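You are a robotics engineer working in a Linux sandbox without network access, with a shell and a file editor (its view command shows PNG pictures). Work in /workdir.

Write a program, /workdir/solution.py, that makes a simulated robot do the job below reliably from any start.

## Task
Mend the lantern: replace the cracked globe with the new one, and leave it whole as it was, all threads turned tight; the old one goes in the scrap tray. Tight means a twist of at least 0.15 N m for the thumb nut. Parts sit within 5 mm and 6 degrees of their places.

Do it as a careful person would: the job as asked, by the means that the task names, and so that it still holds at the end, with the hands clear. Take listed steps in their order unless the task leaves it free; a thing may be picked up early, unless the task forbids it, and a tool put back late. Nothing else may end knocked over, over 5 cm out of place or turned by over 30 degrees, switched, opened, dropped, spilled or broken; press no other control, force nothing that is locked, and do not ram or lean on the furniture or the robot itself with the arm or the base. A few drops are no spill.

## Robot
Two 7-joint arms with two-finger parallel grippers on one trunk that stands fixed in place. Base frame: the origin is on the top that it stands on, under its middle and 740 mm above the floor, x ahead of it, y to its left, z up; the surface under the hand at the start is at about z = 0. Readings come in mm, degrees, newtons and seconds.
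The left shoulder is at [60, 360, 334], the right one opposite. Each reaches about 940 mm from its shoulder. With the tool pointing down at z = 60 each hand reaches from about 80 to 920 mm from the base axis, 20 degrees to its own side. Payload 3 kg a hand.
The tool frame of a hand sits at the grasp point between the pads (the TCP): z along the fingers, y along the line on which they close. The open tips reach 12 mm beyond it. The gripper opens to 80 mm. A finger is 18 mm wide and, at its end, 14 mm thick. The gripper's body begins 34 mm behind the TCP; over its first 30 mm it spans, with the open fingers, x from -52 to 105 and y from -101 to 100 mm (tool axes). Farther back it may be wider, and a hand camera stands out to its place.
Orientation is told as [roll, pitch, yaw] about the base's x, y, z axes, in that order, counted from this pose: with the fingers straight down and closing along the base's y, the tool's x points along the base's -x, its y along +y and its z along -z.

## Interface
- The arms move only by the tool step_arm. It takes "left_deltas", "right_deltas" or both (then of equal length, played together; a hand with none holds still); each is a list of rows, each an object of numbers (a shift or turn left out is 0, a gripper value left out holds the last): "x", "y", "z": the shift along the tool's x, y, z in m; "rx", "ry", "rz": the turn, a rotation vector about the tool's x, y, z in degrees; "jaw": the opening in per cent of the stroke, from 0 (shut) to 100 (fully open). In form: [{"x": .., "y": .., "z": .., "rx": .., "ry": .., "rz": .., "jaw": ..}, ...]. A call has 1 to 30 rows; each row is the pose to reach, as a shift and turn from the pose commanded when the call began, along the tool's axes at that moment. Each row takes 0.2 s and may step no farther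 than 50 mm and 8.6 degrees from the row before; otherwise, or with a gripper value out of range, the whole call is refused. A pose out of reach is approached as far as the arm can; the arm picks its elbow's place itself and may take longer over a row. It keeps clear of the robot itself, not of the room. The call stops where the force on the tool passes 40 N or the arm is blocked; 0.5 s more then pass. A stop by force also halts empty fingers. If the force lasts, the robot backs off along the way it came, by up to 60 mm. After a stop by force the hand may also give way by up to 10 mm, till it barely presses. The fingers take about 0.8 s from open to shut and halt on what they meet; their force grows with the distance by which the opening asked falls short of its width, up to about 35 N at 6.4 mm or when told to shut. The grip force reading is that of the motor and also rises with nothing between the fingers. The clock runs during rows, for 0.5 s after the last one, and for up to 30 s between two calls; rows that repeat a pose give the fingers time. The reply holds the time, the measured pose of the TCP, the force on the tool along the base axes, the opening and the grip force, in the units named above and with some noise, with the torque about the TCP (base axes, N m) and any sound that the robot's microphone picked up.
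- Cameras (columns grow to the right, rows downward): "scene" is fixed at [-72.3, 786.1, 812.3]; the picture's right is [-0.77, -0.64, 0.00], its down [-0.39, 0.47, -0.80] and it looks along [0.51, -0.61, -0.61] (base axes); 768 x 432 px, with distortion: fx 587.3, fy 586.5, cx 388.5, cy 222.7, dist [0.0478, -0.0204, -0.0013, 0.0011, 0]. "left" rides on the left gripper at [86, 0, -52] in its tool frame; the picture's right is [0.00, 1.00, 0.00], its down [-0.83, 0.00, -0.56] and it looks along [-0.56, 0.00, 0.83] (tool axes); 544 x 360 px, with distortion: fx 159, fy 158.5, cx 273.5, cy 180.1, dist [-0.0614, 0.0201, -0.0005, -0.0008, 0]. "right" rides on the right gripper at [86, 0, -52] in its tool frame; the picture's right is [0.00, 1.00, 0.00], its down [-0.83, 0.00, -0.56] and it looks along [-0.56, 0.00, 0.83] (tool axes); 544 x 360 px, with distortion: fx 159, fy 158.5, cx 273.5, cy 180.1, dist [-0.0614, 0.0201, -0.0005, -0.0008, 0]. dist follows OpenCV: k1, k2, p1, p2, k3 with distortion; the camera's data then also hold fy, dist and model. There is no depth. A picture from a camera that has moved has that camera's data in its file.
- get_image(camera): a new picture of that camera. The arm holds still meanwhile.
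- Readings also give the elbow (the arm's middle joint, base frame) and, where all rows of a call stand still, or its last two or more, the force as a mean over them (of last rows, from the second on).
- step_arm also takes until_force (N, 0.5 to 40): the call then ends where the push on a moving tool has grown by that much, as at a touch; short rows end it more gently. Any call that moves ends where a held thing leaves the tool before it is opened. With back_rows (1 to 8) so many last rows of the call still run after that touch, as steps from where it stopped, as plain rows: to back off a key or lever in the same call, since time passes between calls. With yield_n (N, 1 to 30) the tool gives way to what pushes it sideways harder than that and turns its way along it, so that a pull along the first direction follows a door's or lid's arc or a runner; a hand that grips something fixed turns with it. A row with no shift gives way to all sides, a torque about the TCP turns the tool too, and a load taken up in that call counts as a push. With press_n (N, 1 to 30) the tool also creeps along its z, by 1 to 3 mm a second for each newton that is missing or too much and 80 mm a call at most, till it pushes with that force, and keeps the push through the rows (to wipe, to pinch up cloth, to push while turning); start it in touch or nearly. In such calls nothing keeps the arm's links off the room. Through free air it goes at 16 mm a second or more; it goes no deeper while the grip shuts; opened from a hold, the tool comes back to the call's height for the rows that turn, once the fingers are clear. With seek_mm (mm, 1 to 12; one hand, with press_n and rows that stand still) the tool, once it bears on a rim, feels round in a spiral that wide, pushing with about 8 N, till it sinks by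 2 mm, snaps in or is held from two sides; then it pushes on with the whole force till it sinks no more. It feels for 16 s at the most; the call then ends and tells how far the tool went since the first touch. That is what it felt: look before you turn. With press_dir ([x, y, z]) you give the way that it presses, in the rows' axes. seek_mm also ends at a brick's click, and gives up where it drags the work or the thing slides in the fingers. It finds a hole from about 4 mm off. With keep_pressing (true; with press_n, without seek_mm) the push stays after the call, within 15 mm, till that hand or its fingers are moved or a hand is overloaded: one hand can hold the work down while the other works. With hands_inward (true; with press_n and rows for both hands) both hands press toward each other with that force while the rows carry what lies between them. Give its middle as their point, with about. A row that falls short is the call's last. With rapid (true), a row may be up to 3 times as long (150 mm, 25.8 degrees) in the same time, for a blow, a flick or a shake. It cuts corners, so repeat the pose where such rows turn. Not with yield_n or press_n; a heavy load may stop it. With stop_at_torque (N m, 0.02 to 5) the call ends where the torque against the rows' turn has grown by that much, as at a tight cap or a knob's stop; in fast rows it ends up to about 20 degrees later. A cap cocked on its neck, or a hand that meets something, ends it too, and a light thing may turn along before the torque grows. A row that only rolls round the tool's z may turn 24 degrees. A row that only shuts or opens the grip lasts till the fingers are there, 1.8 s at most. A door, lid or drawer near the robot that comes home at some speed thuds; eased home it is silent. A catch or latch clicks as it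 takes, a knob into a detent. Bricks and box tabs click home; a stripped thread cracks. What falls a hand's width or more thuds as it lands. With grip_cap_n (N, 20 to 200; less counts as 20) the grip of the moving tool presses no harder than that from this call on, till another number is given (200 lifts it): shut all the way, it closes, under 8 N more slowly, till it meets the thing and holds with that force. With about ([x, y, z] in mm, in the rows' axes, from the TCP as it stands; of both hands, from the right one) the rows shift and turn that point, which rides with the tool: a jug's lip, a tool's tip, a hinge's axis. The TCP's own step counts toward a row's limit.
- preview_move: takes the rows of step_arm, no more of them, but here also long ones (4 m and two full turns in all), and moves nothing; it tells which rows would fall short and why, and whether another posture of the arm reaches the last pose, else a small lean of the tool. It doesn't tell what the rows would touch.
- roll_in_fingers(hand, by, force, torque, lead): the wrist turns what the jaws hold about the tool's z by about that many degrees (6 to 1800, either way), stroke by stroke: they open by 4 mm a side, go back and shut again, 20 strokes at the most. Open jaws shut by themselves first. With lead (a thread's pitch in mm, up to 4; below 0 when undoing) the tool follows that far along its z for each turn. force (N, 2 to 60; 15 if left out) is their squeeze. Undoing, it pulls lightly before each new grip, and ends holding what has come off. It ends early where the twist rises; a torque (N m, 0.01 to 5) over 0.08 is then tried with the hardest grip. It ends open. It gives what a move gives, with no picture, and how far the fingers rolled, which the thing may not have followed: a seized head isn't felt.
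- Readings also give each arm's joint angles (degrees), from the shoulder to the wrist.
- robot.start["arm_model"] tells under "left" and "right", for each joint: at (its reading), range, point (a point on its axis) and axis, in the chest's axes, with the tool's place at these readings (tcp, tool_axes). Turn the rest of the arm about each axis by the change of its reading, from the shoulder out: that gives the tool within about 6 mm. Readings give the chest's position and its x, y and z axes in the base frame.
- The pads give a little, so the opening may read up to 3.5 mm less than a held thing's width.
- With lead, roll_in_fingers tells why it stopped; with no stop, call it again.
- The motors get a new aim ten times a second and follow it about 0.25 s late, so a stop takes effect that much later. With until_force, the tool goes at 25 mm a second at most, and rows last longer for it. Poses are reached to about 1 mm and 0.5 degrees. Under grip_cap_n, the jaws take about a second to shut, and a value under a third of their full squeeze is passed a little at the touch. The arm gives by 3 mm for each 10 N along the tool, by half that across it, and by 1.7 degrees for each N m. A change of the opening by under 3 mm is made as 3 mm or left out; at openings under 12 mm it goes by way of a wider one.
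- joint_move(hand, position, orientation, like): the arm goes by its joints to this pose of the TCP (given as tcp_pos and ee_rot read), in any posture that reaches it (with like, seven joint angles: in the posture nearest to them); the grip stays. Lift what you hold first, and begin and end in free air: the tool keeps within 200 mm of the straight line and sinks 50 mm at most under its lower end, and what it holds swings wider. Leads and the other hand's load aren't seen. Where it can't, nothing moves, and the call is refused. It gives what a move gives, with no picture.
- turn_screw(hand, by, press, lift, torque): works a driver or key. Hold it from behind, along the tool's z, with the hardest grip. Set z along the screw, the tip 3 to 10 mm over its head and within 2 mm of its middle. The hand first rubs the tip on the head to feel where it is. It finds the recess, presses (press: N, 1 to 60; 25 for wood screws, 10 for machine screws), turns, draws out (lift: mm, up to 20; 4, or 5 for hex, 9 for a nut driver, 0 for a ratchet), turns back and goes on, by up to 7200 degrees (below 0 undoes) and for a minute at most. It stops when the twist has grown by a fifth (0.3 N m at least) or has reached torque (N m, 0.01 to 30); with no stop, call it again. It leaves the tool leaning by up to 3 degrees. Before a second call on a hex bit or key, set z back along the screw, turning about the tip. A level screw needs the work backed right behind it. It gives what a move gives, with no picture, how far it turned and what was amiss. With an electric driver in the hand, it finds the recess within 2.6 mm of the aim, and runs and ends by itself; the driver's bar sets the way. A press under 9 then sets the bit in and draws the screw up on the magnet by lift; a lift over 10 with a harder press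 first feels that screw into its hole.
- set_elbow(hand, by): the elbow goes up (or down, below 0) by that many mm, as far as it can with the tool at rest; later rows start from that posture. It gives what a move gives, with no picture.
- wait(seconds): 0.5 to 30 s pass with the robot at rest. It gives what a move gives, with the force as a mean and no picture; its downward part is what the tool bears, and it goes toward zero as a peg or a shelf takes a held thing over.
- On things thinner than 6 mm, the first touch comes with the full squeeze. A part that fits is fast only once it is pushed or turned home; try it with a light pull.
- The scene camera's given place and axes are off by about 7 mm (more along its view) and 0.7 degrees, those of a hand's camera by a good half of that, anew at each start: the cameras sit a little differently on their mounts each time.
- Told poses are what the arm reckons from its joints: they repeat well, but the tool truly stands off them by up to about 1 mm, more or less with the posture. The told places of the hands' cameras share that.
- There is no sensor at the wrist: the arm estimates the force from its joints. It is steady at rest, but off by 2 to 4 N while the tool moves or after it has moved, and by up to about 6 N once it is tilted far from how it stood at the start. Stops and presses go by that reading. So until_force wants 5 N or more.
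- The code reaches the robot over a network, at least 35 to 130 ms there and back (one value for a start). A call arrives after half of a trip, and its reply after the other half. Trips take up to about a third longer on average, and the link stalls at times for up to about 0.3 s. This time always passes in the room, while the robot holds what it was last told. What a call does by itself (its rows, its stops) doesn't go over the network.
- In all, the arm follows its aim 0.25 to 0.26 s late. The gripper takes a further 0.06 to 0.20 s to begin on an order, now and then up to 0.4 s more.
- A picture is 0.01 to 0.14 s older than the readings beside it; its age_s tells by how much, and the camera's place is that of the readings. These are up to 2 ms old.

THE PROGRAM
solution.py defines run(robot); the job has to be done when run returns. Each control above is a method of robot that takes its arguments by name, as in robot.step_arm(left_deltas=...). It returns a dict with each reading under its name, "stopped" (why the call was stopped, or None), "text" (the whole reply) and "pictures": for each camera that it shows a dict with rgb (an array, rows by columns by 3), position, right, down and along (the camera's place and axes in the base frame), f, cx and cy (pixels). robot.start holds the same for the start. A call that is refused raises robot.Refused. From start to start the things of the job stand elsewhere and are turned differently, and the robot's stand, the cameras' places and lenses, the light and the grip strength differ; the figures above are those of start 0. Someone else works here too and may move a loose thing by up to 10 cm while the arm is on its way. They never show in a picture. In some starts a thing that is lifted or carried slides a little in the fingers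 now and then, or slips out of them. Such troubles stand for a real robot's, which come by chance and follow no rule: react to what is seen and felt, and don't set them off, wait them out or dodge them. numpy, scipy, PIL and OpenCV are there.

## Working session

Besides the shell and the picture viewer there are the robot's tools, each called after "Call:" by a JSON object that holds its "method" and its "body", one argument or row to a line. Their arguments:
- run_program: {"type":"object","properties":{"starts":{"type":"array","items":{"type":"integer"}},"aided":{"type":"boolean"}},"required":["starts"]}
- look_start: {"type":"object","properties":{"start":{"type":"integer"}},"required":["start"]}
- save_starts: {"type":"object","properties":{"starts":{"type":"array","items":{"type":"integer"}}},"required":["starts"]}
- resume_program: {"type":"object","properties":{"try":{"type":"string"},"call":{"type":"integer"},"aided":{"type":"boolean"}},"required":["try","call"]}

Start 0 reads:
clock: 0.0
left_tcp_pos: [430.3, 470.9, 406.0]
left_ee_rot: [0.0, 0.0, 0.0]
left_ft_force: [0.0, 0.0, 0.0]
left_moment: [0.0, 0.0, 0.0]
left_gripper_width: 80.1
left_grip_force: 0.0
left_joint angles: [-18.7, -31.1, 1.7, 138.2, 0.9, 72.9, -17.5]
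left_elbow: [-27.0, 327.9, 647.0]
right_tcp_pos: [584.9, -19.3, 437.5]
right_ee_rot: [0.0, 0.0, 0.0]
right_ft_force: [0.0, 0.0, 0.0]
right_moment: [0.0, 0.0, 0.0]
right_gripper_width: 80.1
right_grip_force: 0.1
right_joint angles: [29.1, 11.9, 4.4, 87.7, -0.9, 80.5, 33.6]
right_elbow: [184.0, -283.9, 626.0]
chest position: [0.0, -0.2, 334.0]
chest axes: [[1.0, -0.0002, 0.0], [0.0002, 1.0, 0.0], [0.0, 0.0, 1.0]]
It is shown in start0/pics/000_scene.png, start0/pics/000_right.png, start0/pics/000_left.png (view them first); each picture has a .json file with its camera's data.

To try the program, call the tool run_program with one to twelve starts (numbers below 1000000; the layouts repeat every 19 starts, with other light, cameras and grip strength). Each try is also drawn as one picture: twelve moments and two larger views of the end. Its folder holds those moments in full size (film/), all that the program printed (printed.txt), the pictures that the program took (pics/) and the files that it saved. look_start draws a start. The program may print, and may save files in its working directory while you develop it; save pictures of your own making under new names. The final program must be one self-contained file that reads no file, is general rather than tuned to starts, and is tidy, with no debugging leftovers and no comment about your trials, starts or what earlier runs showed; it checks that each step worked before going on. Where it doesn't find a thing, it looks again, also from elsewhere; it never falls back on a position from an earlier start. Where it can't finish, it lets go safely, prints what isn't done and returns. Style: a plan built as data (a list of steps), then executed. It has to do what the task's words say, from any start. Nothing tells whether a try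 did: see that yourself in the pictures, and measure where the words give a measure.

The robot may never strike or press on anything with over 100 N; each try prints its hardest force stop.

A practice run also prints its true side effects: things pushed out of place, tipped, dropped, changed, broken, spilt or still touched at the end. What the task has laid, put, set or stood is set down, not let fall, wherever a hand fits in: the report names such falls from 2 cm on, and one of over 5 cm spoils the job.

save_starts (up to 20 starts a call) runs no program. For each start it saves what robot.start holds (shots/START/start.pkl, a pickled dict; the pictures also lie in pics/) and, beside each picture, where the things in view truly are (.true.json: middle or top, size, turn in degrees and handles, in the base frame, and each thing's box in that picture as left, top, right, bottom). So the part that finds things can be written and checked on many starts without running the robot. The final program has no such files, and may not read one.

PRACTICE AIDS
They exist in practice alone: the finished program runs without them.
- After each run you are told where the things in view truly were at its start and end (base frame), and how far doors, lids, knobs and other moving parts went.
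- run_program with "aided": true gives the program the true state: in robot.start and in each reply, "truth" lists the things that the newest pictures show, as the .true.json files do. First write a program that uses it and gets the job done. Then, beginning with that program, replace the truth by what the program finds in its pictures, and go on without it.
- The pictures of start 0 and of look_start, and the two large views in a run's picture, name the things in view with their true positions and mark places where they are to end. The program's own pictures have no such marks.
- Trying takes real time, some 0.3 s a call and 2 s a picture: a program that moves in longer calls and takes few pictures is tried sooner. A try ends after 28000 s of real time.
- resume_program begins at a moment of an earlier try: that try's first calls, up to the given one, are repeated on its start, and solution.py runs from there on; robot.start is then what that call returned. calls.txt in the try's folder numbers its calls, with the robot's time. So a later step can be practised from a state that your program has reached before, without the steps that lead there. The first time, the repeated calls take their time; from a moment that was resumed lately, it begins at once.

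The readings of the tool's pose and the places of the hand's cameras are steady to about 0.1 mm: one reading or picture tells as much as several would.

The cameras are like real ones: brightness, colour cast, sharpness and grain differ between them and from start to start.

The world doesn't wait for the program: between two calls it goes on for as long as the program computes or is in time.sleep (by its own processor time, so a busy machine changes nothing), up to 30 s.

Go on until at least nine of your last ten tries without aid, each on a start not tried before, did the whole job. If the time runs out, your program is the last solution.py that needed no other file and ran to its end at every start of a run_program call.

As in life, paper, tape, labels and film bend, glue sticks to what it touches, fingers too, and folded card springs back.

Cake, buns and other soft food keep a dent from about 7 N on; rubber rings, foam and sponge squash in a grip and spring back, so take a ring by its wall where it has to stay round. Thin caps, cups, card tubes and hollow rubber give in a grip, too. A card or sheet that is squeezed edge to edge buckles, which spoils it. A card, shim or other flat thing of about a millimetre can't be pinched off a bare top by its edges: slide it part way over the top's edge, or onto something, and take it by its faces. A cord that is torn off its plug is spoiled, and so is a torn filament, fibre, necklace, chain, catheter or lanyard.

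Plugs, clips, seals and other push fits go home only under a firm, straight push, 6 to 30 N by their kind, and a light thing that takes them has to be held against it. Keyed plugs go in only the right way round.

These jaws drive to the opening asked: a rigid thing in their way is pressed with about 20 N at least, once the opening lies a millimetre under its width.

```bash
cd /workdir; ls -laR . | head -50; cat start0/pics/*.json; nproc; python3 -V
```

```text
.:
total 16
drwxr-xr-x  4 agent agent 4096 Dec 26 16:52 .
drwxr-xr-x 22 root  root  4096 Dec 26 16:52 ..
drwxr-xr-x  2 agent agent 4096 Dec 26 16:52 pics
drwxr-xr-x  3 agent agent 4096 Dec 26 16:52 start0

./pics:
total 8
drwxr-xr-x 2 agent agent 4096 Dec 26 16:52 .
drwxr-xr-x 4 agent agent 4096 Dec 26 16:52 ..

./start0:
total 12
drwxr-xr-x 3 agent agent 4096 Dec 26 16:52 .
drwxr-xr-x 4 agent agent 4096 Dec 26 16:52 ..
drwxr-xr-x 2 agent agent 4096 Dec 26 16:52 pics

./start0/pics:
total 1060
drwxr-xr-x 2 agent agent   4096 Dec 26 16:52 .
drwxr-xr-x 3 agent agent   4096 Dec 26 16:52 ..
-rw-r--r-- 1 agent agent    269 Jan  1  1970 000_left.json
-rw-r--r-- 1 agent agent 293607 Jan  1  1970 000_left.png
-rw-r--r-- 1 agent agent    267 Jan  1  1970 000_right.json
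-rw-r--r-- 1 agent agent 291870 Jan  1  1970 000_right.png
-rw-r--r-- 1 agent agent    273 Jan  1  1970 000_scene.json
-rw-r--r-- 1 agent agent 471955 Jan  1  1970 000_scene.png
{"position": [344.2, 470.0, 458.0], "right": [0.001, 1.0, 0.0004], "down": [0.8258, -0.001, 0.564], "along": [0.564, -0.0002, -0.8258], "f": 159.0, "cx": 273.5, "cy": 180.1, "fy": 158.5, "dist": [-0.0614, 0.0201, -0.0005, -0.0008, 0], "model": "radial", "age_s": 0.034}{"position": [499.0, -18.3, 489.2], "right": [0.0011, 1.0, 0.0008], "down": [0.826, -0.0013, 0.5637], "along": [0.5637, 0.0, -0.826], "f": 159.0, "cx": 273.5, "cy": 180.1, "fy": 158.5, "dist": [-0.0614, 0.0201, -0.0005, -0.0008, 0], "model": "radial", "age_s": 0.042}{"position": [-72.3, 786.1, 812.3], "right": [-0.771, -0.6369, 0.0], "down": [-0.3859, 0.4672, -0.7955], "along": [0.5066, -0.6133, -0.606], "f": 587.3, "cx": 388.5, "cy": 222.7, "fy": 586.5, "dist": [0.0478, -0.0204, -0.0013, 0.0011, 0], "model": "radial", "age_s": 0.014}2
Python 3.13.15
```

View /workdir/start0/pics/000_scene.png

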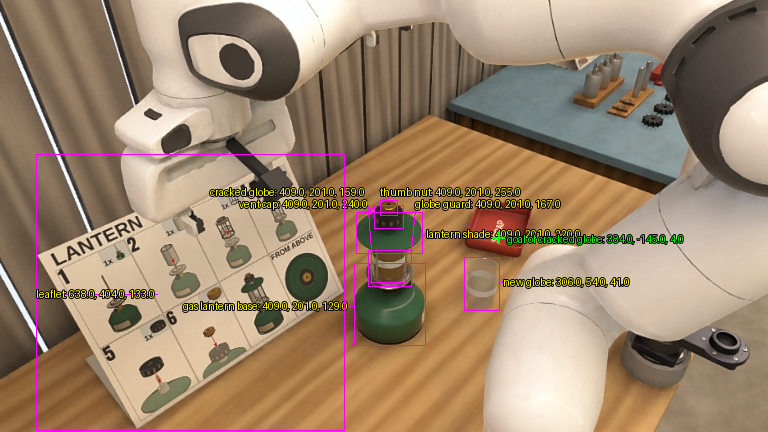

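View /workdir/start0/pics/000_right.png

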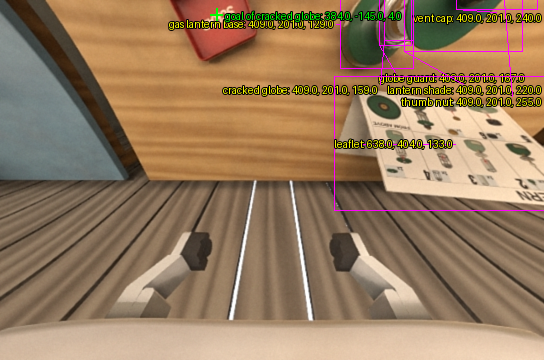

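View /workdir/start0/pics/000_left.png

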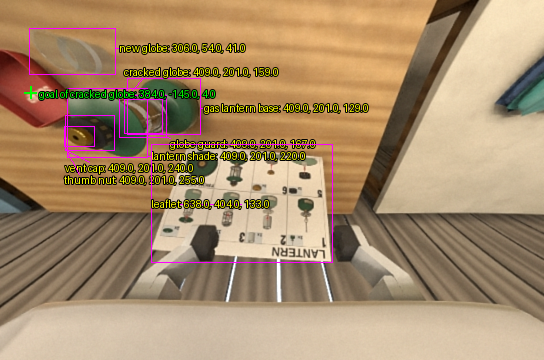

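Call:
{"method": "save_starts", "body": {
  "starts": [0,1,2,3,4,5,6,7,8,9,10,11,12,13,14,15,16,17,18]
}}

```text
shots/0: start.pkl, pics/000_scene.true.json, pics/000_right.true.json, pics/000_left.true.json
shots/1: start.pkl, pics/000_scene.true.json, pics/000_right.true.json, pics/000_left.true.json
shots/2: start.pkl, pics/000_scene.true.json, pics/000_right.true.json, pics/000_left.true.json
shots/3: start.pkl, pics/000_scene.true.json, pics/000_right.true.json, pics/000_left.true.json
shots/4: start.pkl, pics/000_scene.true.json, pics/000_right.true.json, pics/000_left.true.json
shots/5: start.pkl, pics/000_scene.true.json, pics/000_right.true.json, pics/000_left.true.json
shots/6: start.pkl, pics/000_scene.true.json, pics/000_right.true.json, pics/000_left.true.json
shots/7: start.pkl, pics/000_scene.true.json, pics/000_right.true.json, pics/000_left.true.json
shots/8: start.pkl, pics/000_scene.true.json, pics/000_right.true.json, pics/000_left.true.json
shots/9: start.pkl, pics/000_scene.true.json, pics/000_right.true.json, pics/000_left.true.json
shots/10: start.pkl, pics/000_scene.true.json, pics/000_right.true.json, pics/000_left.true.json
shots/11: start.pkl, pics/000_scene.true.json, pics/000_right.true.json, pics/000_left.true.json
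shots/12: start.pkl, pics/000_scene.true.json, pics/000_right.true.json, pics/000_left.true.json
shots/13: start.pkl, pics/000_scene.true.json, pics/000_right.true.json, pics/000_left.true.json
shots/14: start.pkl, pics/000_scene.true.json, pics/000_right.true.json, pics/000_left.true.json
shots/15: start.pkl, pics/000_scene.true.json, pics/000_right.true.json, pics/000_left.true.json
shots/16: start.pkl, pics/000_scene.true.json, pics/000_right.true.json, pics/000_left.true.json
shots/17: start.pkl, pics/000_scene.true.json, pics/000_right.true.json, pics/000_left.true.json
shots/18: start.pkl, pics/000_scene.true.json, pics/000_right.true.json, pics/000_left.true.json
```

```bash
cd /workdir; ls -R shots/0; cat shots/0/pics/000_scene.true.json; python3 -c "
import pickle
s=pickle.load(open('shots/0/start.pkl','rb'))
for k,v in s.items():
    if k=='pictures':
        for c,p in v.items(): print(c,{a:(b if a!='rgb' else b.shape) for a,b in p.items()})
    else: print(k,':',v)
"; python3 -c "import cv2,scipy,numpy;print(cv2.__version__,scipy.__version__,numpy.__version__)"; pip list 2>/dev/null
```

```text
shots/0:
pics
start.pkl

shots/0/pics:
000_left.json
000_left.png
000_left.true.json
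000_right.json
000_right.png
000_right.true.json
000_scene.json
000_scene.png
000_scene.true.json
{"time_s": 0.0, "things": [{"name": "gas lantern base", "centre": [409.0, 201.0, 129.0], "size": [128.0, 128.0, 258.0], "yaw": -41.0, "tilt": 0, "foot_top_z": [0.0, 259.0], "box": [354, 263, 425, 345]}, {"name": "new globe", "centre": [306.0, 54.0, 41.0], "size": [58.0, 58.0, 82.0], "yaw": 50.0, "tilt": 0, "foot_top_z": [0.0, 82.0], "box": [464, 257, 499, 310]}, {"name": "globe guard", "centre": [409.0, 201.0, 167.0], "size": [73.0, 73.0, 98.0], "yaw": -41.0, "tilt": 0, "foot_top_z": [118.0, 216.0], "box": [368, 250, 411, 286]}, {"name": "lantern shade", "centre": [409.0, 201.0, 220.0], "size": [108.0, 105.0, 24.0], "yaw": -41.0, "tilt": 0, "foot_top_z": [208.0, 232.0], "box": [356, 212, 422, 253]}, {"name": "vent cap", "centre": [409.0, 201.0, 240.0], "size": [46.0, 44.0, 17.0], "yaw": -41.0, "tilt": 0, "foot_top_z": [231.0, 248.0], "box": [374, 205, 403, 228]}, {"name": "thumb nut", "centre": [409.0, 201.0, 255.0], "size": [25.0, 25.0, 14.0], "yaw": -41.0, "tilt": 0, "foot_top_z": [248.0, 262.0], "box": [380, 200, 397, 215]}, {"name": "cracked globe", "centre": [409.0, 201.0, 159.0], "size": [58.0, 58.0, 82.0], "yaw": -41.0, "tilt": 0, "foot_top_z": [118.0, 200.0], "box": [371, 250, 405, 282]}, {"name": "scrap", "top": [384.0, -145.0, 4.0], "size": [144.0, 114.0], "yaw": -70.0}, {"name": "leaflet", "centre": [638.0, 404.0, 133.0], "size": [420.0, 193.0, 265.0], "yaw": -96.0, "tilt": 0, "foot_top_z": [0.0, 265.0], "box": [36, 154, 344, 430]}]}stopped : None
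text : clock: 0.0
left_tcp_pos: [430.3, 470.9, 406.0]
left_ee_rot: [0.0, 0.0, 0.0]
left_ft_force: [0.0, 0.0, 0.0]
left_moment: [0.0, 0.0, 0.0]
left_gripper_width: 80.1
left_grip_force: 0.0
left_joint angles: [-18.7, -31.1, 1.7, 138.2, 0.9, 72.9, -17.5]
left_elbow: [-27.0, 327.9, 647.0]
right_tcp_pos: [584.9, -19.3, 437.5]
right_ee_rot: [0.0, 0.0, 0.0]
right_ft_force: [0.0, 0.0, 0.0]
right_moment: [0.0, 0.0, 0.0]
right_gripper_width: 80.1
right_grip_force: 0.1
right_joint angles: [29.1, 11.9, 4.4, 87.7, -0.9, 80.5, 33.6]
right_elbow: [184.0, -283.9, 626.0]
chest position: [0.0, -0.2, 334.0]
chest axes: [[1.0, -0.0002, 0.0], [0.0002, 1.0, 0.0], [0.0, 0.0, 1.0]]
clock : 0.0
left_tcp_pos : [430.3, 470.9, 406.0]
left_ee_rot : [0.0, 0.0, 0.0]
left_ft_force : [0.0, 0.0, 0.0]
left_moment : [0.0, 0.0, 0.0]
left_gripper_width : 80.1
left_grip_force : 0.0
left_joint angles : [-18.7, -31.1, 1.7, 138.2, 0.9, 72.9, -17.5]
left_elbow : [-27.0, 327.9, 647.0]
right_tcp_pos : [584.9, -19.3, 437.5]
right_ee_rot : [0.0, 0.0, 0.0]
right_ft_force : [0.0, 0.0, 0.0]
right_moment : [0.0, 0.0, 0.0]
right_gripper_width : 80.1
right_grip_force : 0.1
right_joint angles : [29.1, 11.9, 4.4, 87.7, -0.9, 80.5, 33.6]
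right_elbow : [184.0, -283.9, 626.0]
chest position : [0.0, -0.2, 334.0]
chest axes : [[1.0, -0.0002, 0.0], [0.0002, 1.0, 0.0], [0.0, 0.0, 1.0]]
scene {'position': array([-72.3, 786.1, 812.3]), 'right': array([-0.771 , -0.6369,  0.    ]), 'down': array([-0.3859,  0.4672, -0.7955]), 'along': array([ 0.5066, -0.6133, -0.606 ]), 'f': 587.3, 'cx': 388.5, 'cy': 222.7, 'fy': 586.5, 'dist': array([ 0.0478, -0.0204, -0.0013,  0.0011,  0.    ]), 'model': 'radial', 'age_s': 0.014, 'rgb': (432, 768, 3)}
right {'position': array([499. , -18.3, 489.2]), 'right': array([1.1e-03, 1.0e+00, 8.0e-04]), 'down': array([ 0.826 , -0.0013,  0.5637]), 'along': array([ 0.5637,  0.    , -0.826 ]), 'f': 159.0, 'cx': 273.5, 'cy': 180.1, 'fy': 158.5, 'dist': array([-0.0614,  0.0201, -0.0005, -0.0008,  0.    ]), 'model': 'radial', 'age_s': 0.042, 'rgb': (360, 544, 3)}
left {'position': array([344.2, 470. , 458. ]), 'right': array([1.e-03, 1.e+00, 4.e-04]), 'down': array([ 0.8258, -0.001 ,  0.564 ]), 'along': array([ 5.640e-01, -2.000e-04, -8.258e-01]), 'f': 159.0, 'cx': 273.5, 'cy': 180.1, 'fy': 158.5, 'dist': array([-0.0614,  0.0201, -0.0005, -0.0008,  0.    ]), 'model': 'radial', 'age_s': 0.034, 'rgb': (360, 544, 3)}
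arm_model : {'left': {'at': [-18.69, -31.12, 1.67, 138.22, 0.93, 72.87, -17.51], 'range': [[-164.0, 164.0], [-99.0, 99.0], [-164.0, 164.0], [6.0, 174.0], [-164.0, 164.0], [-33.0, 179.0], [-209.0, 119.0]], 'point': [[60.0, 360.0, 0.0], [60.0, 360.0, 0.0], [-94.7, 307.7, 270.6], [-27.1, 328.0, 313.2], [346.5, 444.6, 279.0], [346.5, 444.6, 279.0], [430.4, 471.1, 172.0]], 'axis': [[0.0, 0.0, -1.0], [-0.3205, 0.9473, 0.0], [0.4896, 0.1656, -0.8561], [-0.2966, 0.9549, 0.0151], [-0.9114, -0.2878, 0.2943], [-0.3012, 0.9536, -0.0004], [-0.0003, 0.0003, 1.0]], 'slides': [False, False, False, False, False, False, False], 'tcp': [430.4, 471.0, 72.0], 'tool_axes': [[-1.0, -0.0004, -0.0003], [-0.0004, 1.0, -0.0003], [0.0003, -0.0003, -1.0]]}, 'right': {'at': [29.14, 11.85, 4.38, 87.67, -0.91, 80.51, 33.56], 'range': [[-164.0, 164.0], [-99.0, 99.0], [-164.0, 164.0], [6.0, 174.0], [-164.0, 164.0], [-33.0, 179.0], [-209.0, 119.0]], 'point': [[60.0, -360.0, 0.0], [60.0, -360.0, 0.0], [116.7, -328.4, 309.3], [183.9, -283.7, 292.4], [511.6, -67.8, 310.5], [511.6, -67.8, 310.5], [584.9, -19.2, 203.5]], 'axis': [[0.0, 0.0, 1.0], [-0.4869, 0.8735, 0.0], [0.1794, 0.1, 0.9787], [-0.5507, 0.8345, 0.0157], [0.8218, 0.5454, -0.1648], [-0.553, 0.8332, 0.0], [0.0, 0.0, -1.0]], 'slides': [False, False, False, False, False, False, False], 'tcp': [584.9, -19.2, 103.5], 'tool_axes': [[-1.0, -0.0003, 0.0], [-0.0003, 1.0, 0.0], [0.0, 0.0, -1.0]]}}
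4.12.0 1.16.1 2.3.5
```

```bash
cd /workdir; mkdir -p tmp; python3 -c "
from PIL import Image, ImageDraw
import glob
for part,rng in enumerate([range(0,6),range(6,12),range(12,19)]):
    n=len(rng)
    W=Image.new('RGB',(768*2,432*((n+1)//2)))
    for k,i in enumerate(rng):
        im=Image.open(f'shots/{i}/pics/000_scene.png').convert('RGB')
        ImageDraw.Draw(im).text((5,5),str(i),fill=(255,0,0))
        W.paste(im,((k%2)*768,(k//2)*432))
    W.save(f'tmp/m{part}.png')
"
```

```text
(no output)
```

View /workdir/tmp/m0.png

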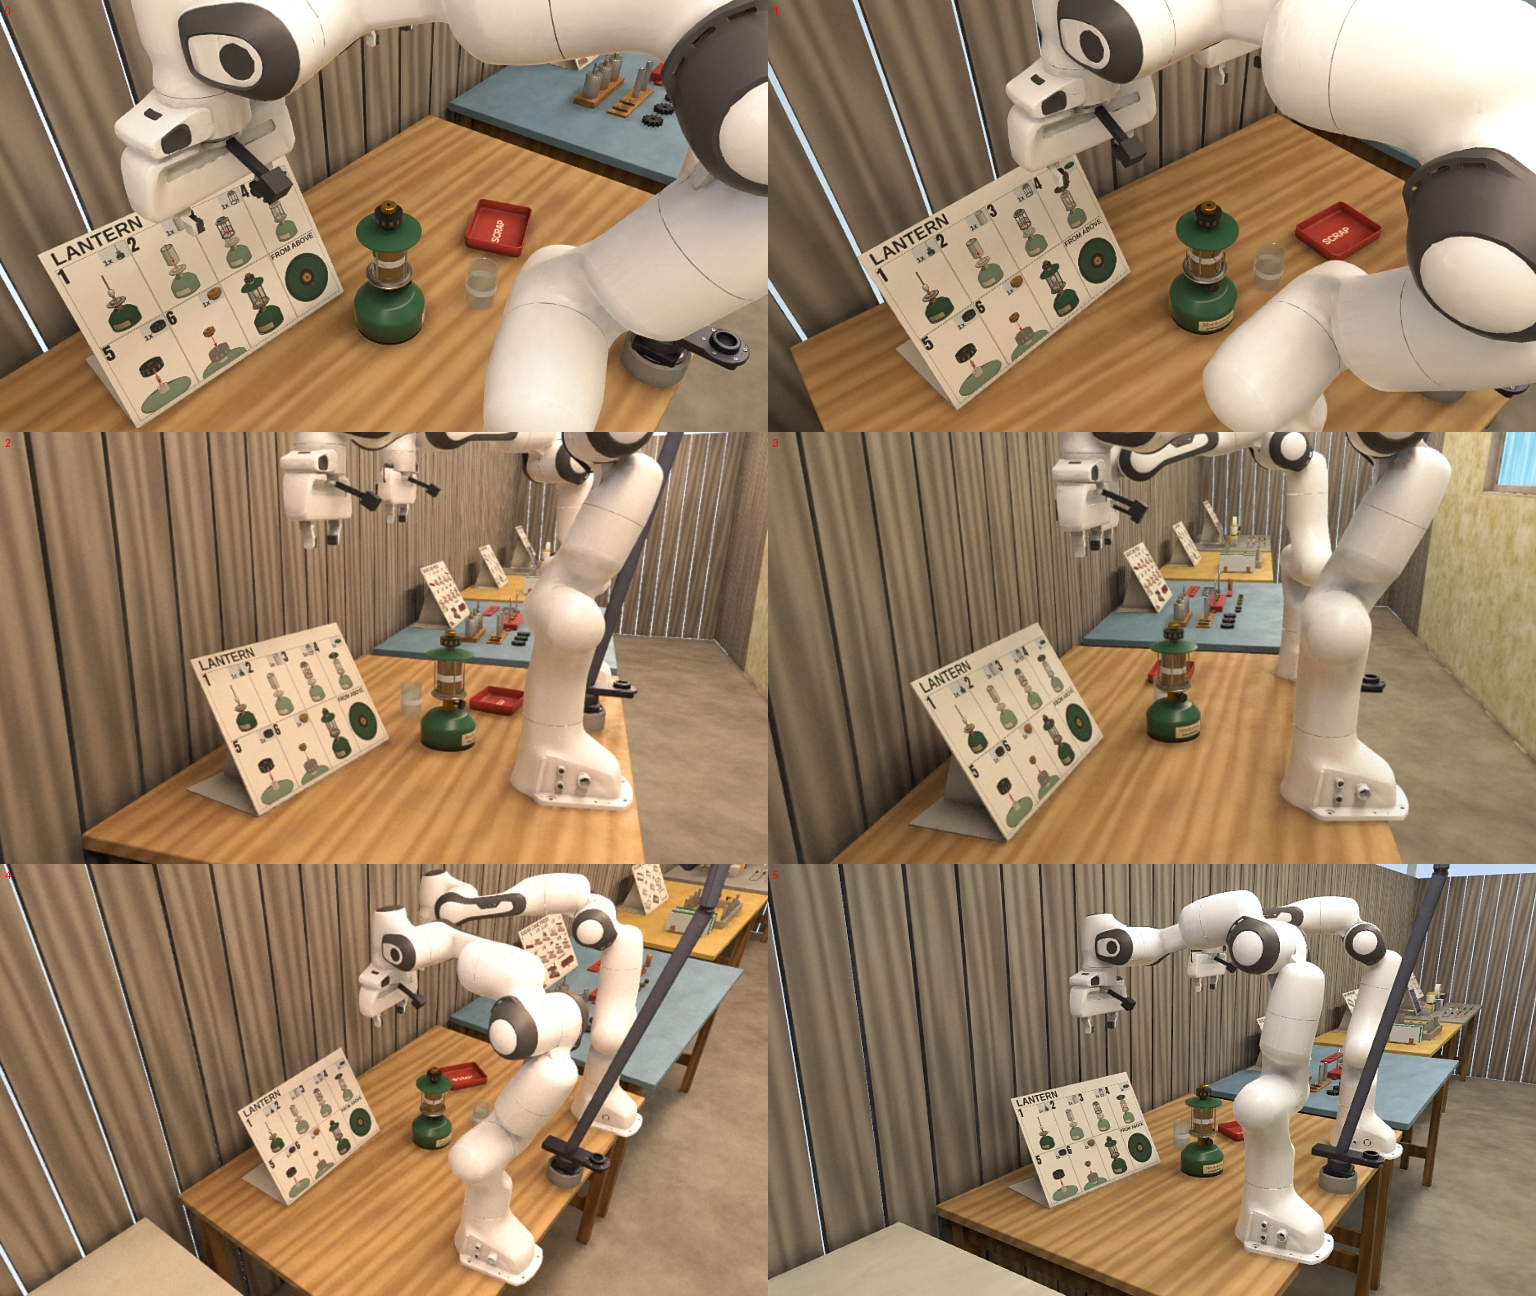

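View /workdir/tmp/m1.png

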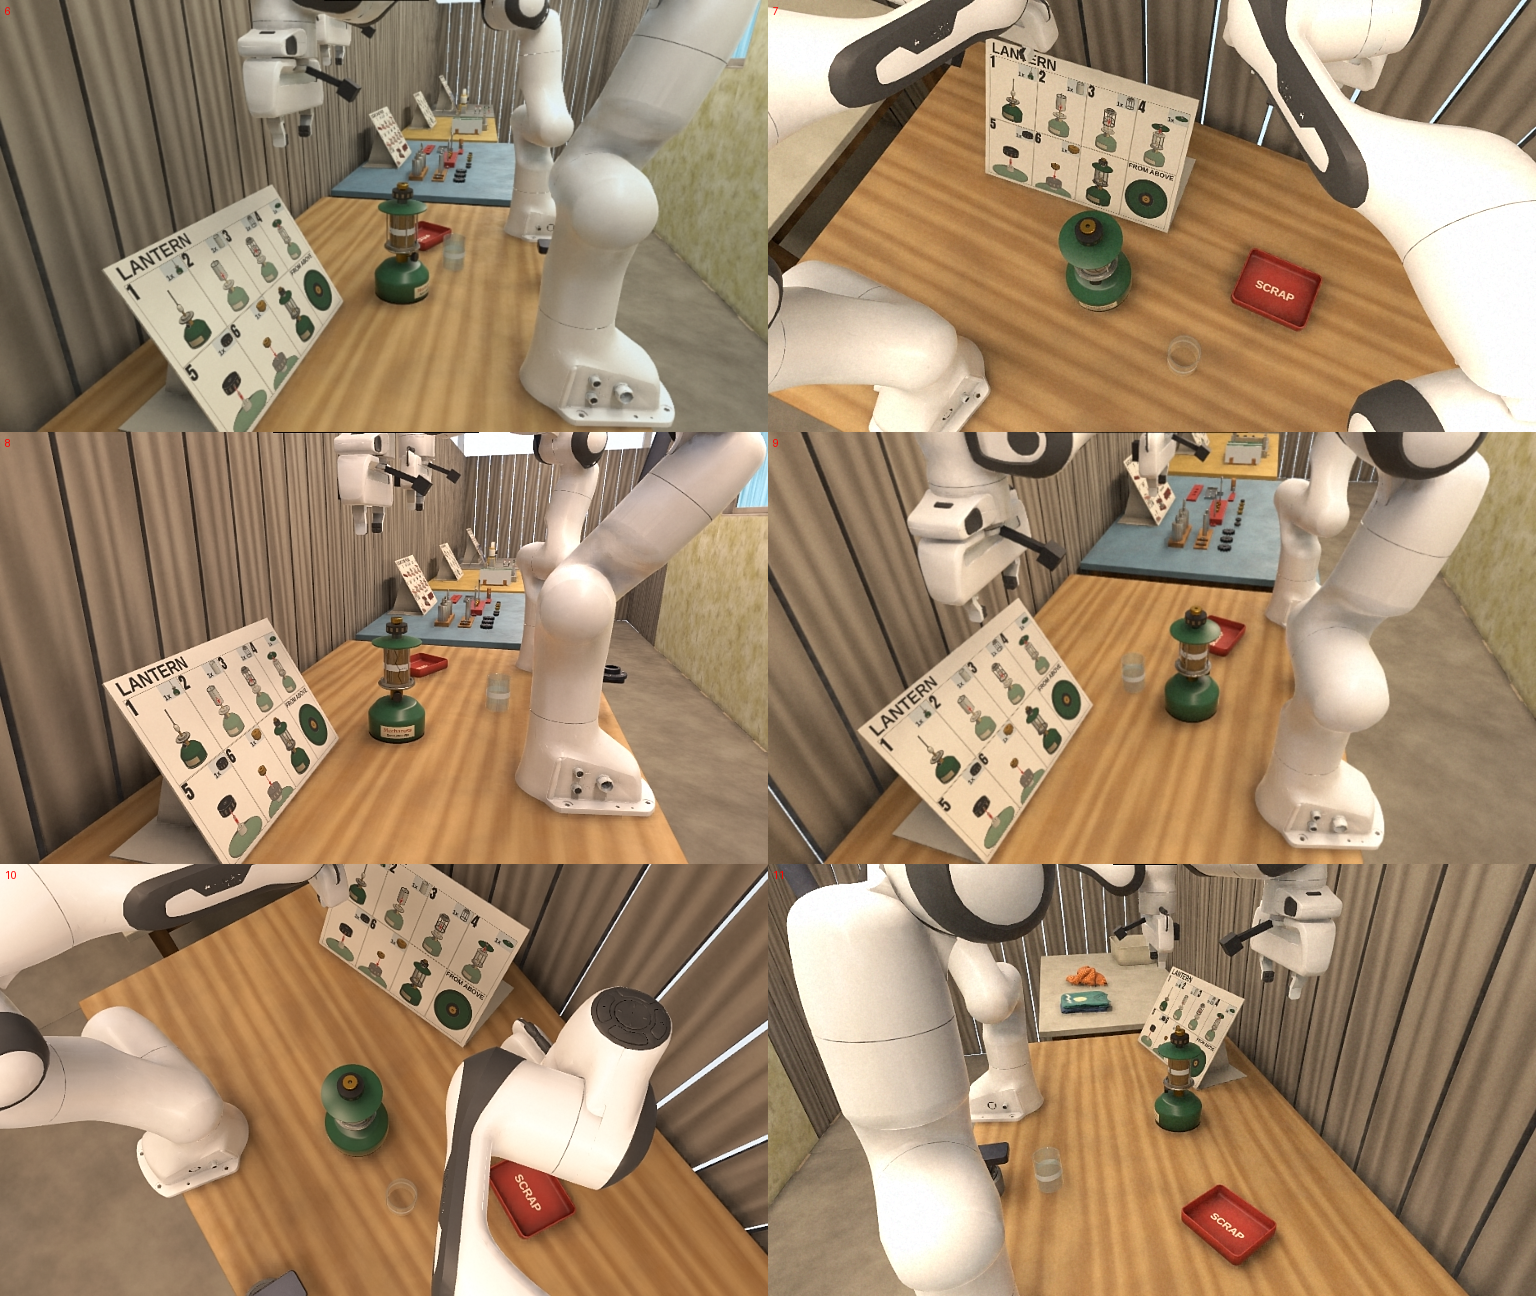

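View /workdir/tmp/m2.png

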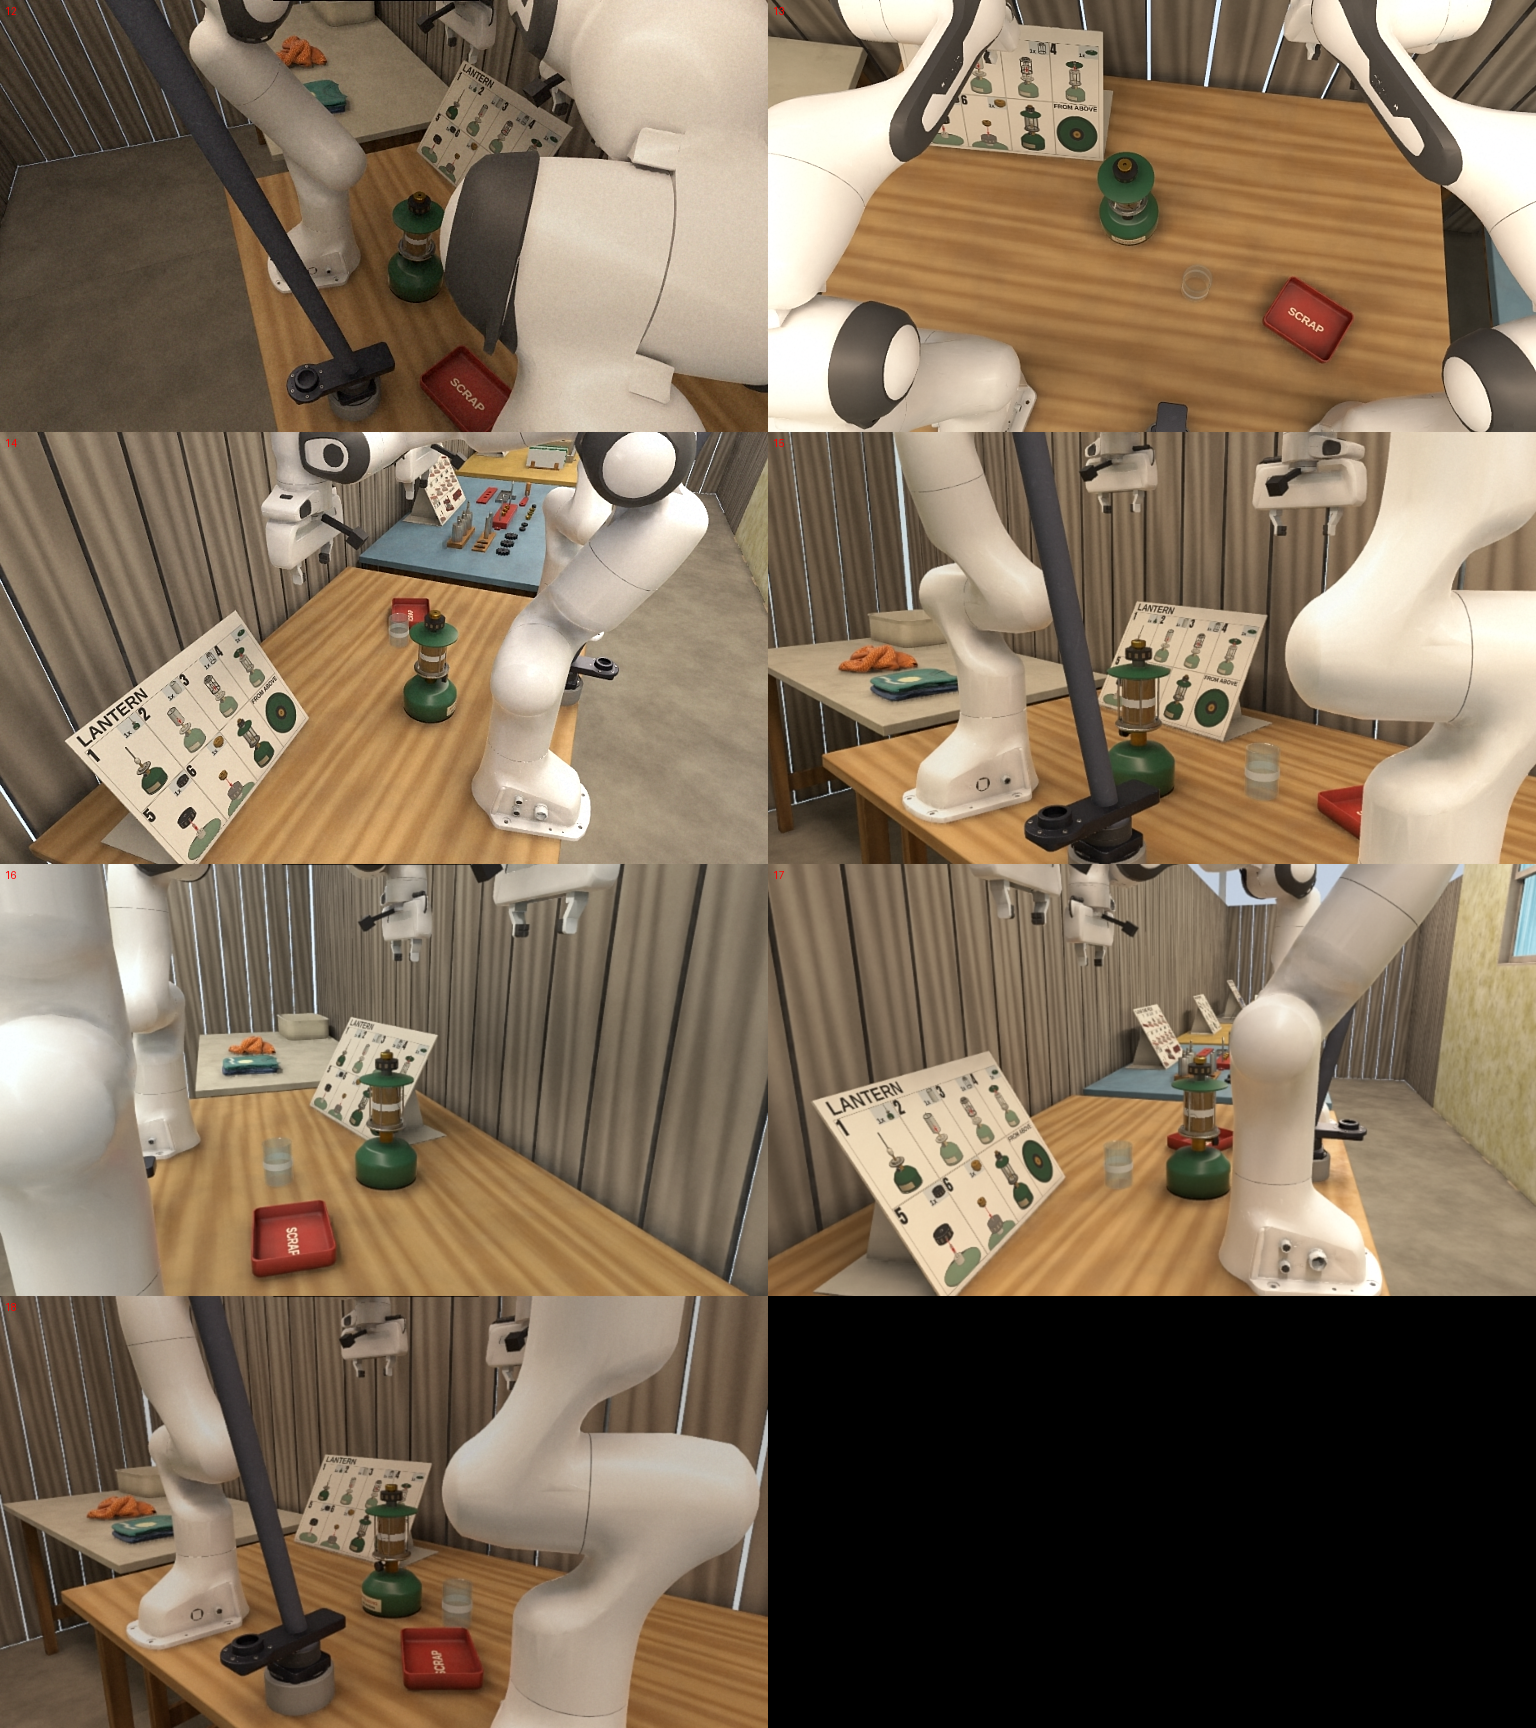

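```bash
cd /workdir; python3 -c "
import json,pickle
for i in range(19):
    T={}
    for c in ['scene','left','right']:
        for t in json.load(open(f'shots/{i}/pics/000_{c}.true.json'))['things']: T[t['name']]=t
    s=pickle.load(open(f'shots/{i}/start.pkl','rb'))
    print(i,'L',s['left_tcp_pos'],'R',s['right_tcp_pos'],'cam',s['pictures']['scene']['position'], s['chest position'])
    print('    ',' | '.join(f\"{n}:{[int(x) for x in t.get('centre',t.get('top'))]} {[int(x) for x in t['size']]} {int(t['yaw'])}\" for n,t in T.items()))
"
```

```text
0 L [430.3, 470.9, 406.0] R [584.9, -19.3, 437.5] cam [-72.3 786.1 812.3] [0.0, -0.2, 334.0]
     gas lantern base:[409, 201, 129] [128, 128, 258] -41 | new globe:[306, 54, 41] [58, 58, 82] 50 | globe guard:[409, 201, 167] [73, 73, 98] -41 | lantern shade:[409, 201, 220] [108, 105, 24] -41 | vent cap:[409, 201, 240] [46, 44, 17] -41 | thumb nut:[409, 201, 255] [25, 25, 14] -41 | cracked globe:[409, 201, 159] [58, 58, 82] -41 | scrap:[384, -145, 4] [144, 114] -70 | leaflet:[638, 404, 133] [420, 193, 265] -96
1 L [391.4, 408.0, 425.3] R [484.4, 31.1, 404.3] cam [-160.2  737.7  877.3] [0.1, 0.0, 334.0]
     gas lantern base:[367, 207, 129] [128, 128, 258] -105 | new globe:[338, 56, 41] [58, 58, 82] -70 | globe guard:[367, 207, 167] [73, 73, 98] -105 | lantern shade:[367, 207, 220] [108, 105, 24] -105 | vent cap:[367, 207, 240] [46, 44, 17] -105 | thumb nut:[367, 207, 255] [25, 25, 14] -105 | cracked globe:[367, 207, 159] [58, 58, 82] -105 | scrap:[332, -159, 4] [144, 114] -93 | leaflet:[590, 479, 133] [420, 193, 265] -80
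2 L [466.4, 505.8, 473.6] R [484.9, 18.1, 502.6] cam [   8.7 1477.2  536.7] [0.1, 0.0, 334.1]
     gas lantern base:[295, 213, 129] [128, 128, 258] -104 | new globe:[428, 65, 41] [58, 58, 82] 44 | globe guard:[295, 213, 167] [73, 73, 98] -104 | lantern shade:[295, 213, 220] [108, 105, 24] -104 | vent cap:[295, 213, 240] [46, 44, 17] -104 | thumb nut:[295, 213, 255] [25, 25, 14] -104 | cracked globe:[295, 213, 159] [58, 58, 82] -104 | scrap:[220, -78, 4] [144, 114] -102 | leaflet:[569, 435, 133] [420, 193, 265] -104
3 L [491.3, 363.8, 457.5] R [606.5, -168.8, 408.1] cam [ 195.2 1380.   576.2] [-0.0, -0.1, 334.1]
     gas lantern base:[372, 127, 129] [128, 128, 258] -133 | new globe:[416, -21, 41] [58, 58, 82] 158 | globe guard:[372, 127, 167] [73, 73, 98] -133 | lantern shade:[372, 127, 220] [108, 105, 24] -133 | vent cap:[372, 127, 240] [46, 44, 17] -133 | thumb nut:[372, 127, 255] [25, 25, 14] -133 | cracked globe:[372, 127, 159] [58, 58, 82] -133 | scrap:[433, -263, 4] [144, 114] -92 | leaflet:[645, 388, 133] [420, 193, 265] -97 | scrap tray:[433, -263, 15] [150, 120, 30] -92
4 L [465.1, 230.8, 480.2] R [633.9, -200.0, 447.4] cam [-398.5 1316.6 1200.6] [-0.0, 0.0, 333.9]
     gas lantern base:[410, 89, 129] [128, 128, 258] -98 | new globe:[320, -60, 41] [58, 58, 82] 0 | globe guard:[410, 89, 167] [73, 73, 98] -98 | lantern shade:[410, 89, 220] [108, 105, 24] -98 | vent cap:[410, 89, 240] [46, 44, 17] -98 | thumb nut:[410, 89, 255] [25, 25, 14] -98 | cracked globe:[410, 89, 159] [58, 58, 82] -98 | scrap:[513, -257, 4] [144, 114] -123
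5 L [569.6, 329.8, 445.1] R [538.4, -193.3, 510.5] cam [-408.1 1542.3  695.6] [0.0, -0.1, 334.0]
     gas lantern base:[373, 105, 129] [128, 128, 258] -114 | new globe:[526, -30, 41] [58, 58, 82] -21 | globe guard:[373, 105, 167] [73, 73, 98] -114 | lantern shade:[373, 105, 220] [108, 105, 24] -114 | vent cap:[373, 105, 240] [46, 44, 17] -114 | thumb nut:[373, 105, 255] [25, 25, 14] -114 | cracked globe:[373, 105, 159] [58, 58, 82] -114 | scrap:[404, -252, 4] [144, 114] -119 | leaflet:[627, 330, 133] [420, 193, 265] -99
6 L [510.4, 363.1, 403.5] R [600.4, -120.7, 510.6] cam [ 217.8 1022.6  510.9] [0.1, -0.1, 333.9]
     gas lantern base:[381, 106, 129] [128, 128, 258] -109 | new globe:[271, -54, 41] [58, 58, 82] 30 | globe guard:[381, 106, 167] [73, 73, 98] -109 | lantern shade:[381, 106, 220] [108, 105, 24] -109 | vent cap:[381, 106, 240] [46, 44, 17] -109 | thumb nut:[381, 106, 255] [25, 25, 14] -109 | cracked globe:[381, 106, 159] [58, 58, 82] -109 | scrap:[375, -220, 4] [144, 114] -119 | leaflet:[606, 392, 133] [420, 193, 265] -93
7 L [488.6, 382.7, 434.1] R [567.9, -38.6, 480.2] cam [  20.7  -72.7 1095.8] [-0.0, 0.0, 333.8]
     gas lantern base:[339, 178, 129] [128, 128, 258] -66 | new globe:[259, -35, 41] [58, 58, 82] 108 | globe guard:[339, 178, 167] [73, 73, 98] -66 | lantern shade:[339, 178, 220] [108, 105, 24] -66 | vent cap:[339, 178, 240] [46, 44, 17] -66 | thumb nut:[339, 178, 255] [25, 25, 14] -66 | cracked globe:[339, 178, 159] [58, 58, 82] -66 | scrap:[462, -148, 4] [144, 114] -91 | leaflet:[571, 314, 133] [420, 193, 265] -86
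8 L [409.0, 342.3, 449.6] R [406.9, -53.9, 494.3] cam [ 163.5 1158.4  462.2] [0.0, -0.1, 334.0]
     gas lantern base:[390, 220, 129] [128, 128, 258] -164 | new globe:[175, 23, 41] [58, 58, 82] -155 | globe guard:[390, 220, 167] [73, 73, 98] -164 | lantern shade:[390, 220, 220] [108, 105, 24] -164 | vent cap:[390, 220, 240] [46, 44, 17] -164 | thumb nut:[390, 220, 255] [25, 25, 14] -164 | cracked globe:[390, 220, 159] [58, 58, 82] -164 | scrap:[426, -240, 4] [144, 114] -119 | leaflet:[595, 507, 133] [420, 193, 265] -89
9 L [531.4, 451.2, 435.5] R [407.7, -46.9, 459.7] cam [181.7 972.2 746.1] [-0.0, 0.0, 334.1]
     gas lantern base:[291, 123, 129] [128, 128, 258] -63 | new globe:[442, 82, 41] [58, 58, 82] 101 | globe guard:[291, 123, 167] [73, 73, 98] -63 | lantern shade:[291, 123, 220] [108, 105, 24] -63 | vent cap:[291, 123, 240] [46, 44, 17] -63 | thumb nut:[291, 123, 255] [25, 25, 14] -63 | cracked globe:[291, 123, 159] [58, 58, 82] -63 | scrap:[262, -172, 4] [144, 114] -108 | leaflet:[634, 377, 133] [420, 193, 265] -96
10 L [421.0, 479.8, 420.1] R [483.3, -34.8, 430.2] cam [ 180.1 -116.2 1157.8] [-0.0, -0.1, 334.1]
     gas lantern base:[315, 210, 129] [128, 128, 258] -121 | new globe:[305, 33, 41] [58, 58, 82] -116 | globe guard:[315, 210, 167] [73, 73, 98] -121 | lantern shade:[315, 210, 220] [108, 105, 24] -121 | vent cap:[315, 210, 240] [46, 44, 17] -121 | thumb nut:[315, 210, 255] [25, 25, 14] -121 | cracked globe:[315, 210, 159] [58, 58, 82] -121 | scrap:[524, -91, 4] [144, 114] -97 | leaflet:[632, 464, 133] [420, 193, 265] -73 | scrap tray:[524, -91, 15] [150, 120, 30] -97
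11 L [466.7, 318.9, 403.3] R [580.3, -115.3, 459.2] cam [ 225.9 -766.6  669.8] [0.1, -0.0, 334.1]
     gas lantern base:[492, 179, 129] [128, 128, 258] -101 | new globe:[148, -8, 41] [58, 58, 82] -54 | globe guard:[492, 179, 167] [73, 73, 98] -101 | lantern shade:[492, 179, 220] [108, 105, 24] -101 | vent cap:[492, 179, 240] [46, 44, 17] -101 | thumb nut:[492, 179, 255] [25, 25, 14] -101 | cracked globe:[492, 179, 159] [58, 58, 82] -101 | scrap:[487, -211, 4] [144, 114] -62 | leaflet:[625, 542, 133] [420, 193, 265] -75
12 L [429.1, 471.7, 421.5] R [407.3, 57.7, 473.3] cam [ -97.1 -434.3  860.8] [-0.0, -0.2, 333.9]
     gas lantern base:[220, 215, 129] [128, 128, 258] -124 | new globe:[358, -23, 41] [58, 58, 82] 155 | globe guard:[220, 215, 167] [73, 73, 98] -124 | lantern shade:[220, 215, 220] [108, 105, 24] -124 | vent cap:[220, 215, 240] [46, 44, 17] -124 | thumb nut:[220, 215, 255] [25, 25, 14] -124 | cracked globe:[220, 215, 159] [58, 58, 82] -124 | scrap:[198, -78, 4] [144, 114] -72 | leaflet:[563, 505, 133] [420, 193, 265] -82
13 L [509.0, 386.2, 474.5] R [552.7, -184.3, 506.8] cam [ -29.5   27.3 1221. ] [0.0, 0.2, 334.0]
     gas lantern base:[460, 137, 129] [128, 128, 258] -83 | new globe:[318, -23, 41] [58, 58, 82] 154 | globe guard:[460, 137, 167] [73, 73, 98] -83 | lantern shade:[460, 137, 220] [108, 105, 24] -83 | vent cap:[460, 137, 240] [46, 44, 17] -83 | thumb nut:[460, 137, 255] [25, 25, 14] -83 | cracked globe:[460, 137, 159] [58, 58, 82] -83 | scrap:[279, -257, 4] [144, 114] -118 | leaflet:[682, 429, 133] [420, 193, 265] -88
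14 L [471.7, 345.4, 411.2] R [408.0, -45.3, 456.5] cam [  42.6 1070.1  781.6] [-0.0, -0.1, 334.0]
     gas lantern base:[286, 169, 129] [128, 128, 258] -89 | new globe:[457, -72, 41] [58, 58, 82] -90 | globe guard:[286, 169, 167] [73, 73, 98] -89 | lantern shade:[286, 169, 220] [108, 105, 24] -89 | vent cap:[286, 169, 240] [46, 44, 17] -89 | thumb nut:[286, 169, 255] [25, 25, 14] -89 | cracked globe:[286, 169, 159] [58, 58, 82] -89 | scrap:[474, -221, 4] [144, 114] -70 | leaflet:[624, 534, 133] [420, 193, 265] -89
15 L [476.9, 482.0, 501.5] R [484.6, 21.0, 450.2] cam [-456.7 -524.6  432.5] [-0.0, 0.0, 334.1]
     gas lantern base:[231, 177, 129] [128, 128, 258] -174 | new globe:[358, 4, 41] [58, 58, 82] 37 | globe guard:[231, 177, 167] [73, 73, 98] -174 | lantern shade:[231, 177, 220] [108, 105, 24] -174 | vent cap:[231, 177, 240] [46, 44, 17] -174 | thumb nut:[231, 177, 255] [25, 25, 14] -174 | cracked globe:[231, 177, 159] [58, 58, 82] -174 | scrap:[386, -185, 4] [144, 114] -117 | leaflet:[615, 417, 133] [420, 193, 265] -90
16 L [606.6, 201.6, 445.1] R [609.1, -265.7, 479.5] cam [ 175.7 -825.8  445.1] [-0.0, -0.0, 334.0]
     gas lantern base:[493, 17, 129] [128, 128, 258] -173 | new globe:[282, 74, 41] [58, 58, 82] -107 | globe guard:[493, 17, 167] [73, 73, 98] -173 | lantern shade:[493, 17, 220] [108, 105, 24] -173 | vent cap:[493, 17, 240] [46, 44, 17] -173 | thumb nut:[493, 17, 255] [25, 25, 14] -173 | cracked globe:[493, 17, 159] [58, 58, 82] -173 | scrap:[272, -155, 4] [144, 114] -96 | leaflet:[580, 362, 133] [420, 193, 265] -77
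17 L [429.3, 358.2, 501.9] R [483.5, -33.7, 445.0] cam [  49.  1046.6  408.3] [0.0, 0.0, 334.0]
     gas lantern base:[206, 127, 129] [128, 128, 258] -67 | new globe:[365, 150, 41] [58, 58, 82] 117 | globe guard:[206, 127, 167] [73, 73, 98] -67 | lantern shade:[206, 127, 220] [108, 105, 24] -67 | vent cap:[206, 127, 240] [46, 44, 17] -67 | thumb nut:[206, 127, 255] [25, 25, 14] -67 | cracked globe:[206, 127, 159] [58, 58, 82] -67 | scrap:[236, -120, 4] [144, 114] -120 | leaflet:[559, 375, 133] [420, 193, 265] -86
18 L [553.5, 358.7, 503.7] R [518.3, -96.8, 455.7] cam [-378.5 -509.2  410.6] [0.0, -0.0, 334.1]
     gas lantern base:[329, 107, 129] [128, 128, 258] -103 | new globe:[350, -44, 41] [58, 58, 82] -66 | globe guard:[329, 107, 167] [73, 73, 98] -103 | lantern shade:[329, 107, 220] [108, 105, 24] -103 | vent cap:[329, 107, 240] [46, 44, 17] -103 | thumb nut:[329, 107, 255] [25, 25, 14] -103 | cracked globe:[329, 107, 159] [58, 58, 82] -103 | scrap:[200, -106, 4] [144, 114] 42 | leaflet:[604, 459, 133] [420, 193, 265] -88
```

```bash
cd /workdir; python3 -c "
from PIL import Image
a=Image.open('shots/17/pics/000_scene.png').crop((30,180,330,432)).resize((1200,1008),Image.LANCZOS); a.save('tmp/leaf.png')
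import json
W=Image.new('RGB',(1600,900))
for k,i in enumerate([8,15,16,17,18]):
    T={t['name']:t for t in json.load(open(f'shots/{i}/pics/000_scene.true.json'))['things']}
    b=T['gas lantern base']['box']; n=T['thumb nut']['box']
    cx=(b[0]+b[2])//2; h=b[3]-n[1]+10; w=h*320/900
    W.paste(Image.open(f'shots/{i}/pics/000_scene.png').crop((int(cx-w/2),n[1]-5,int(cx+w/2),b[3]+5)).resize((320,900),Image.BICUBIC),(320*k,0))
W.save('tmp/lant.png')
"
```

```text
(no output)
```

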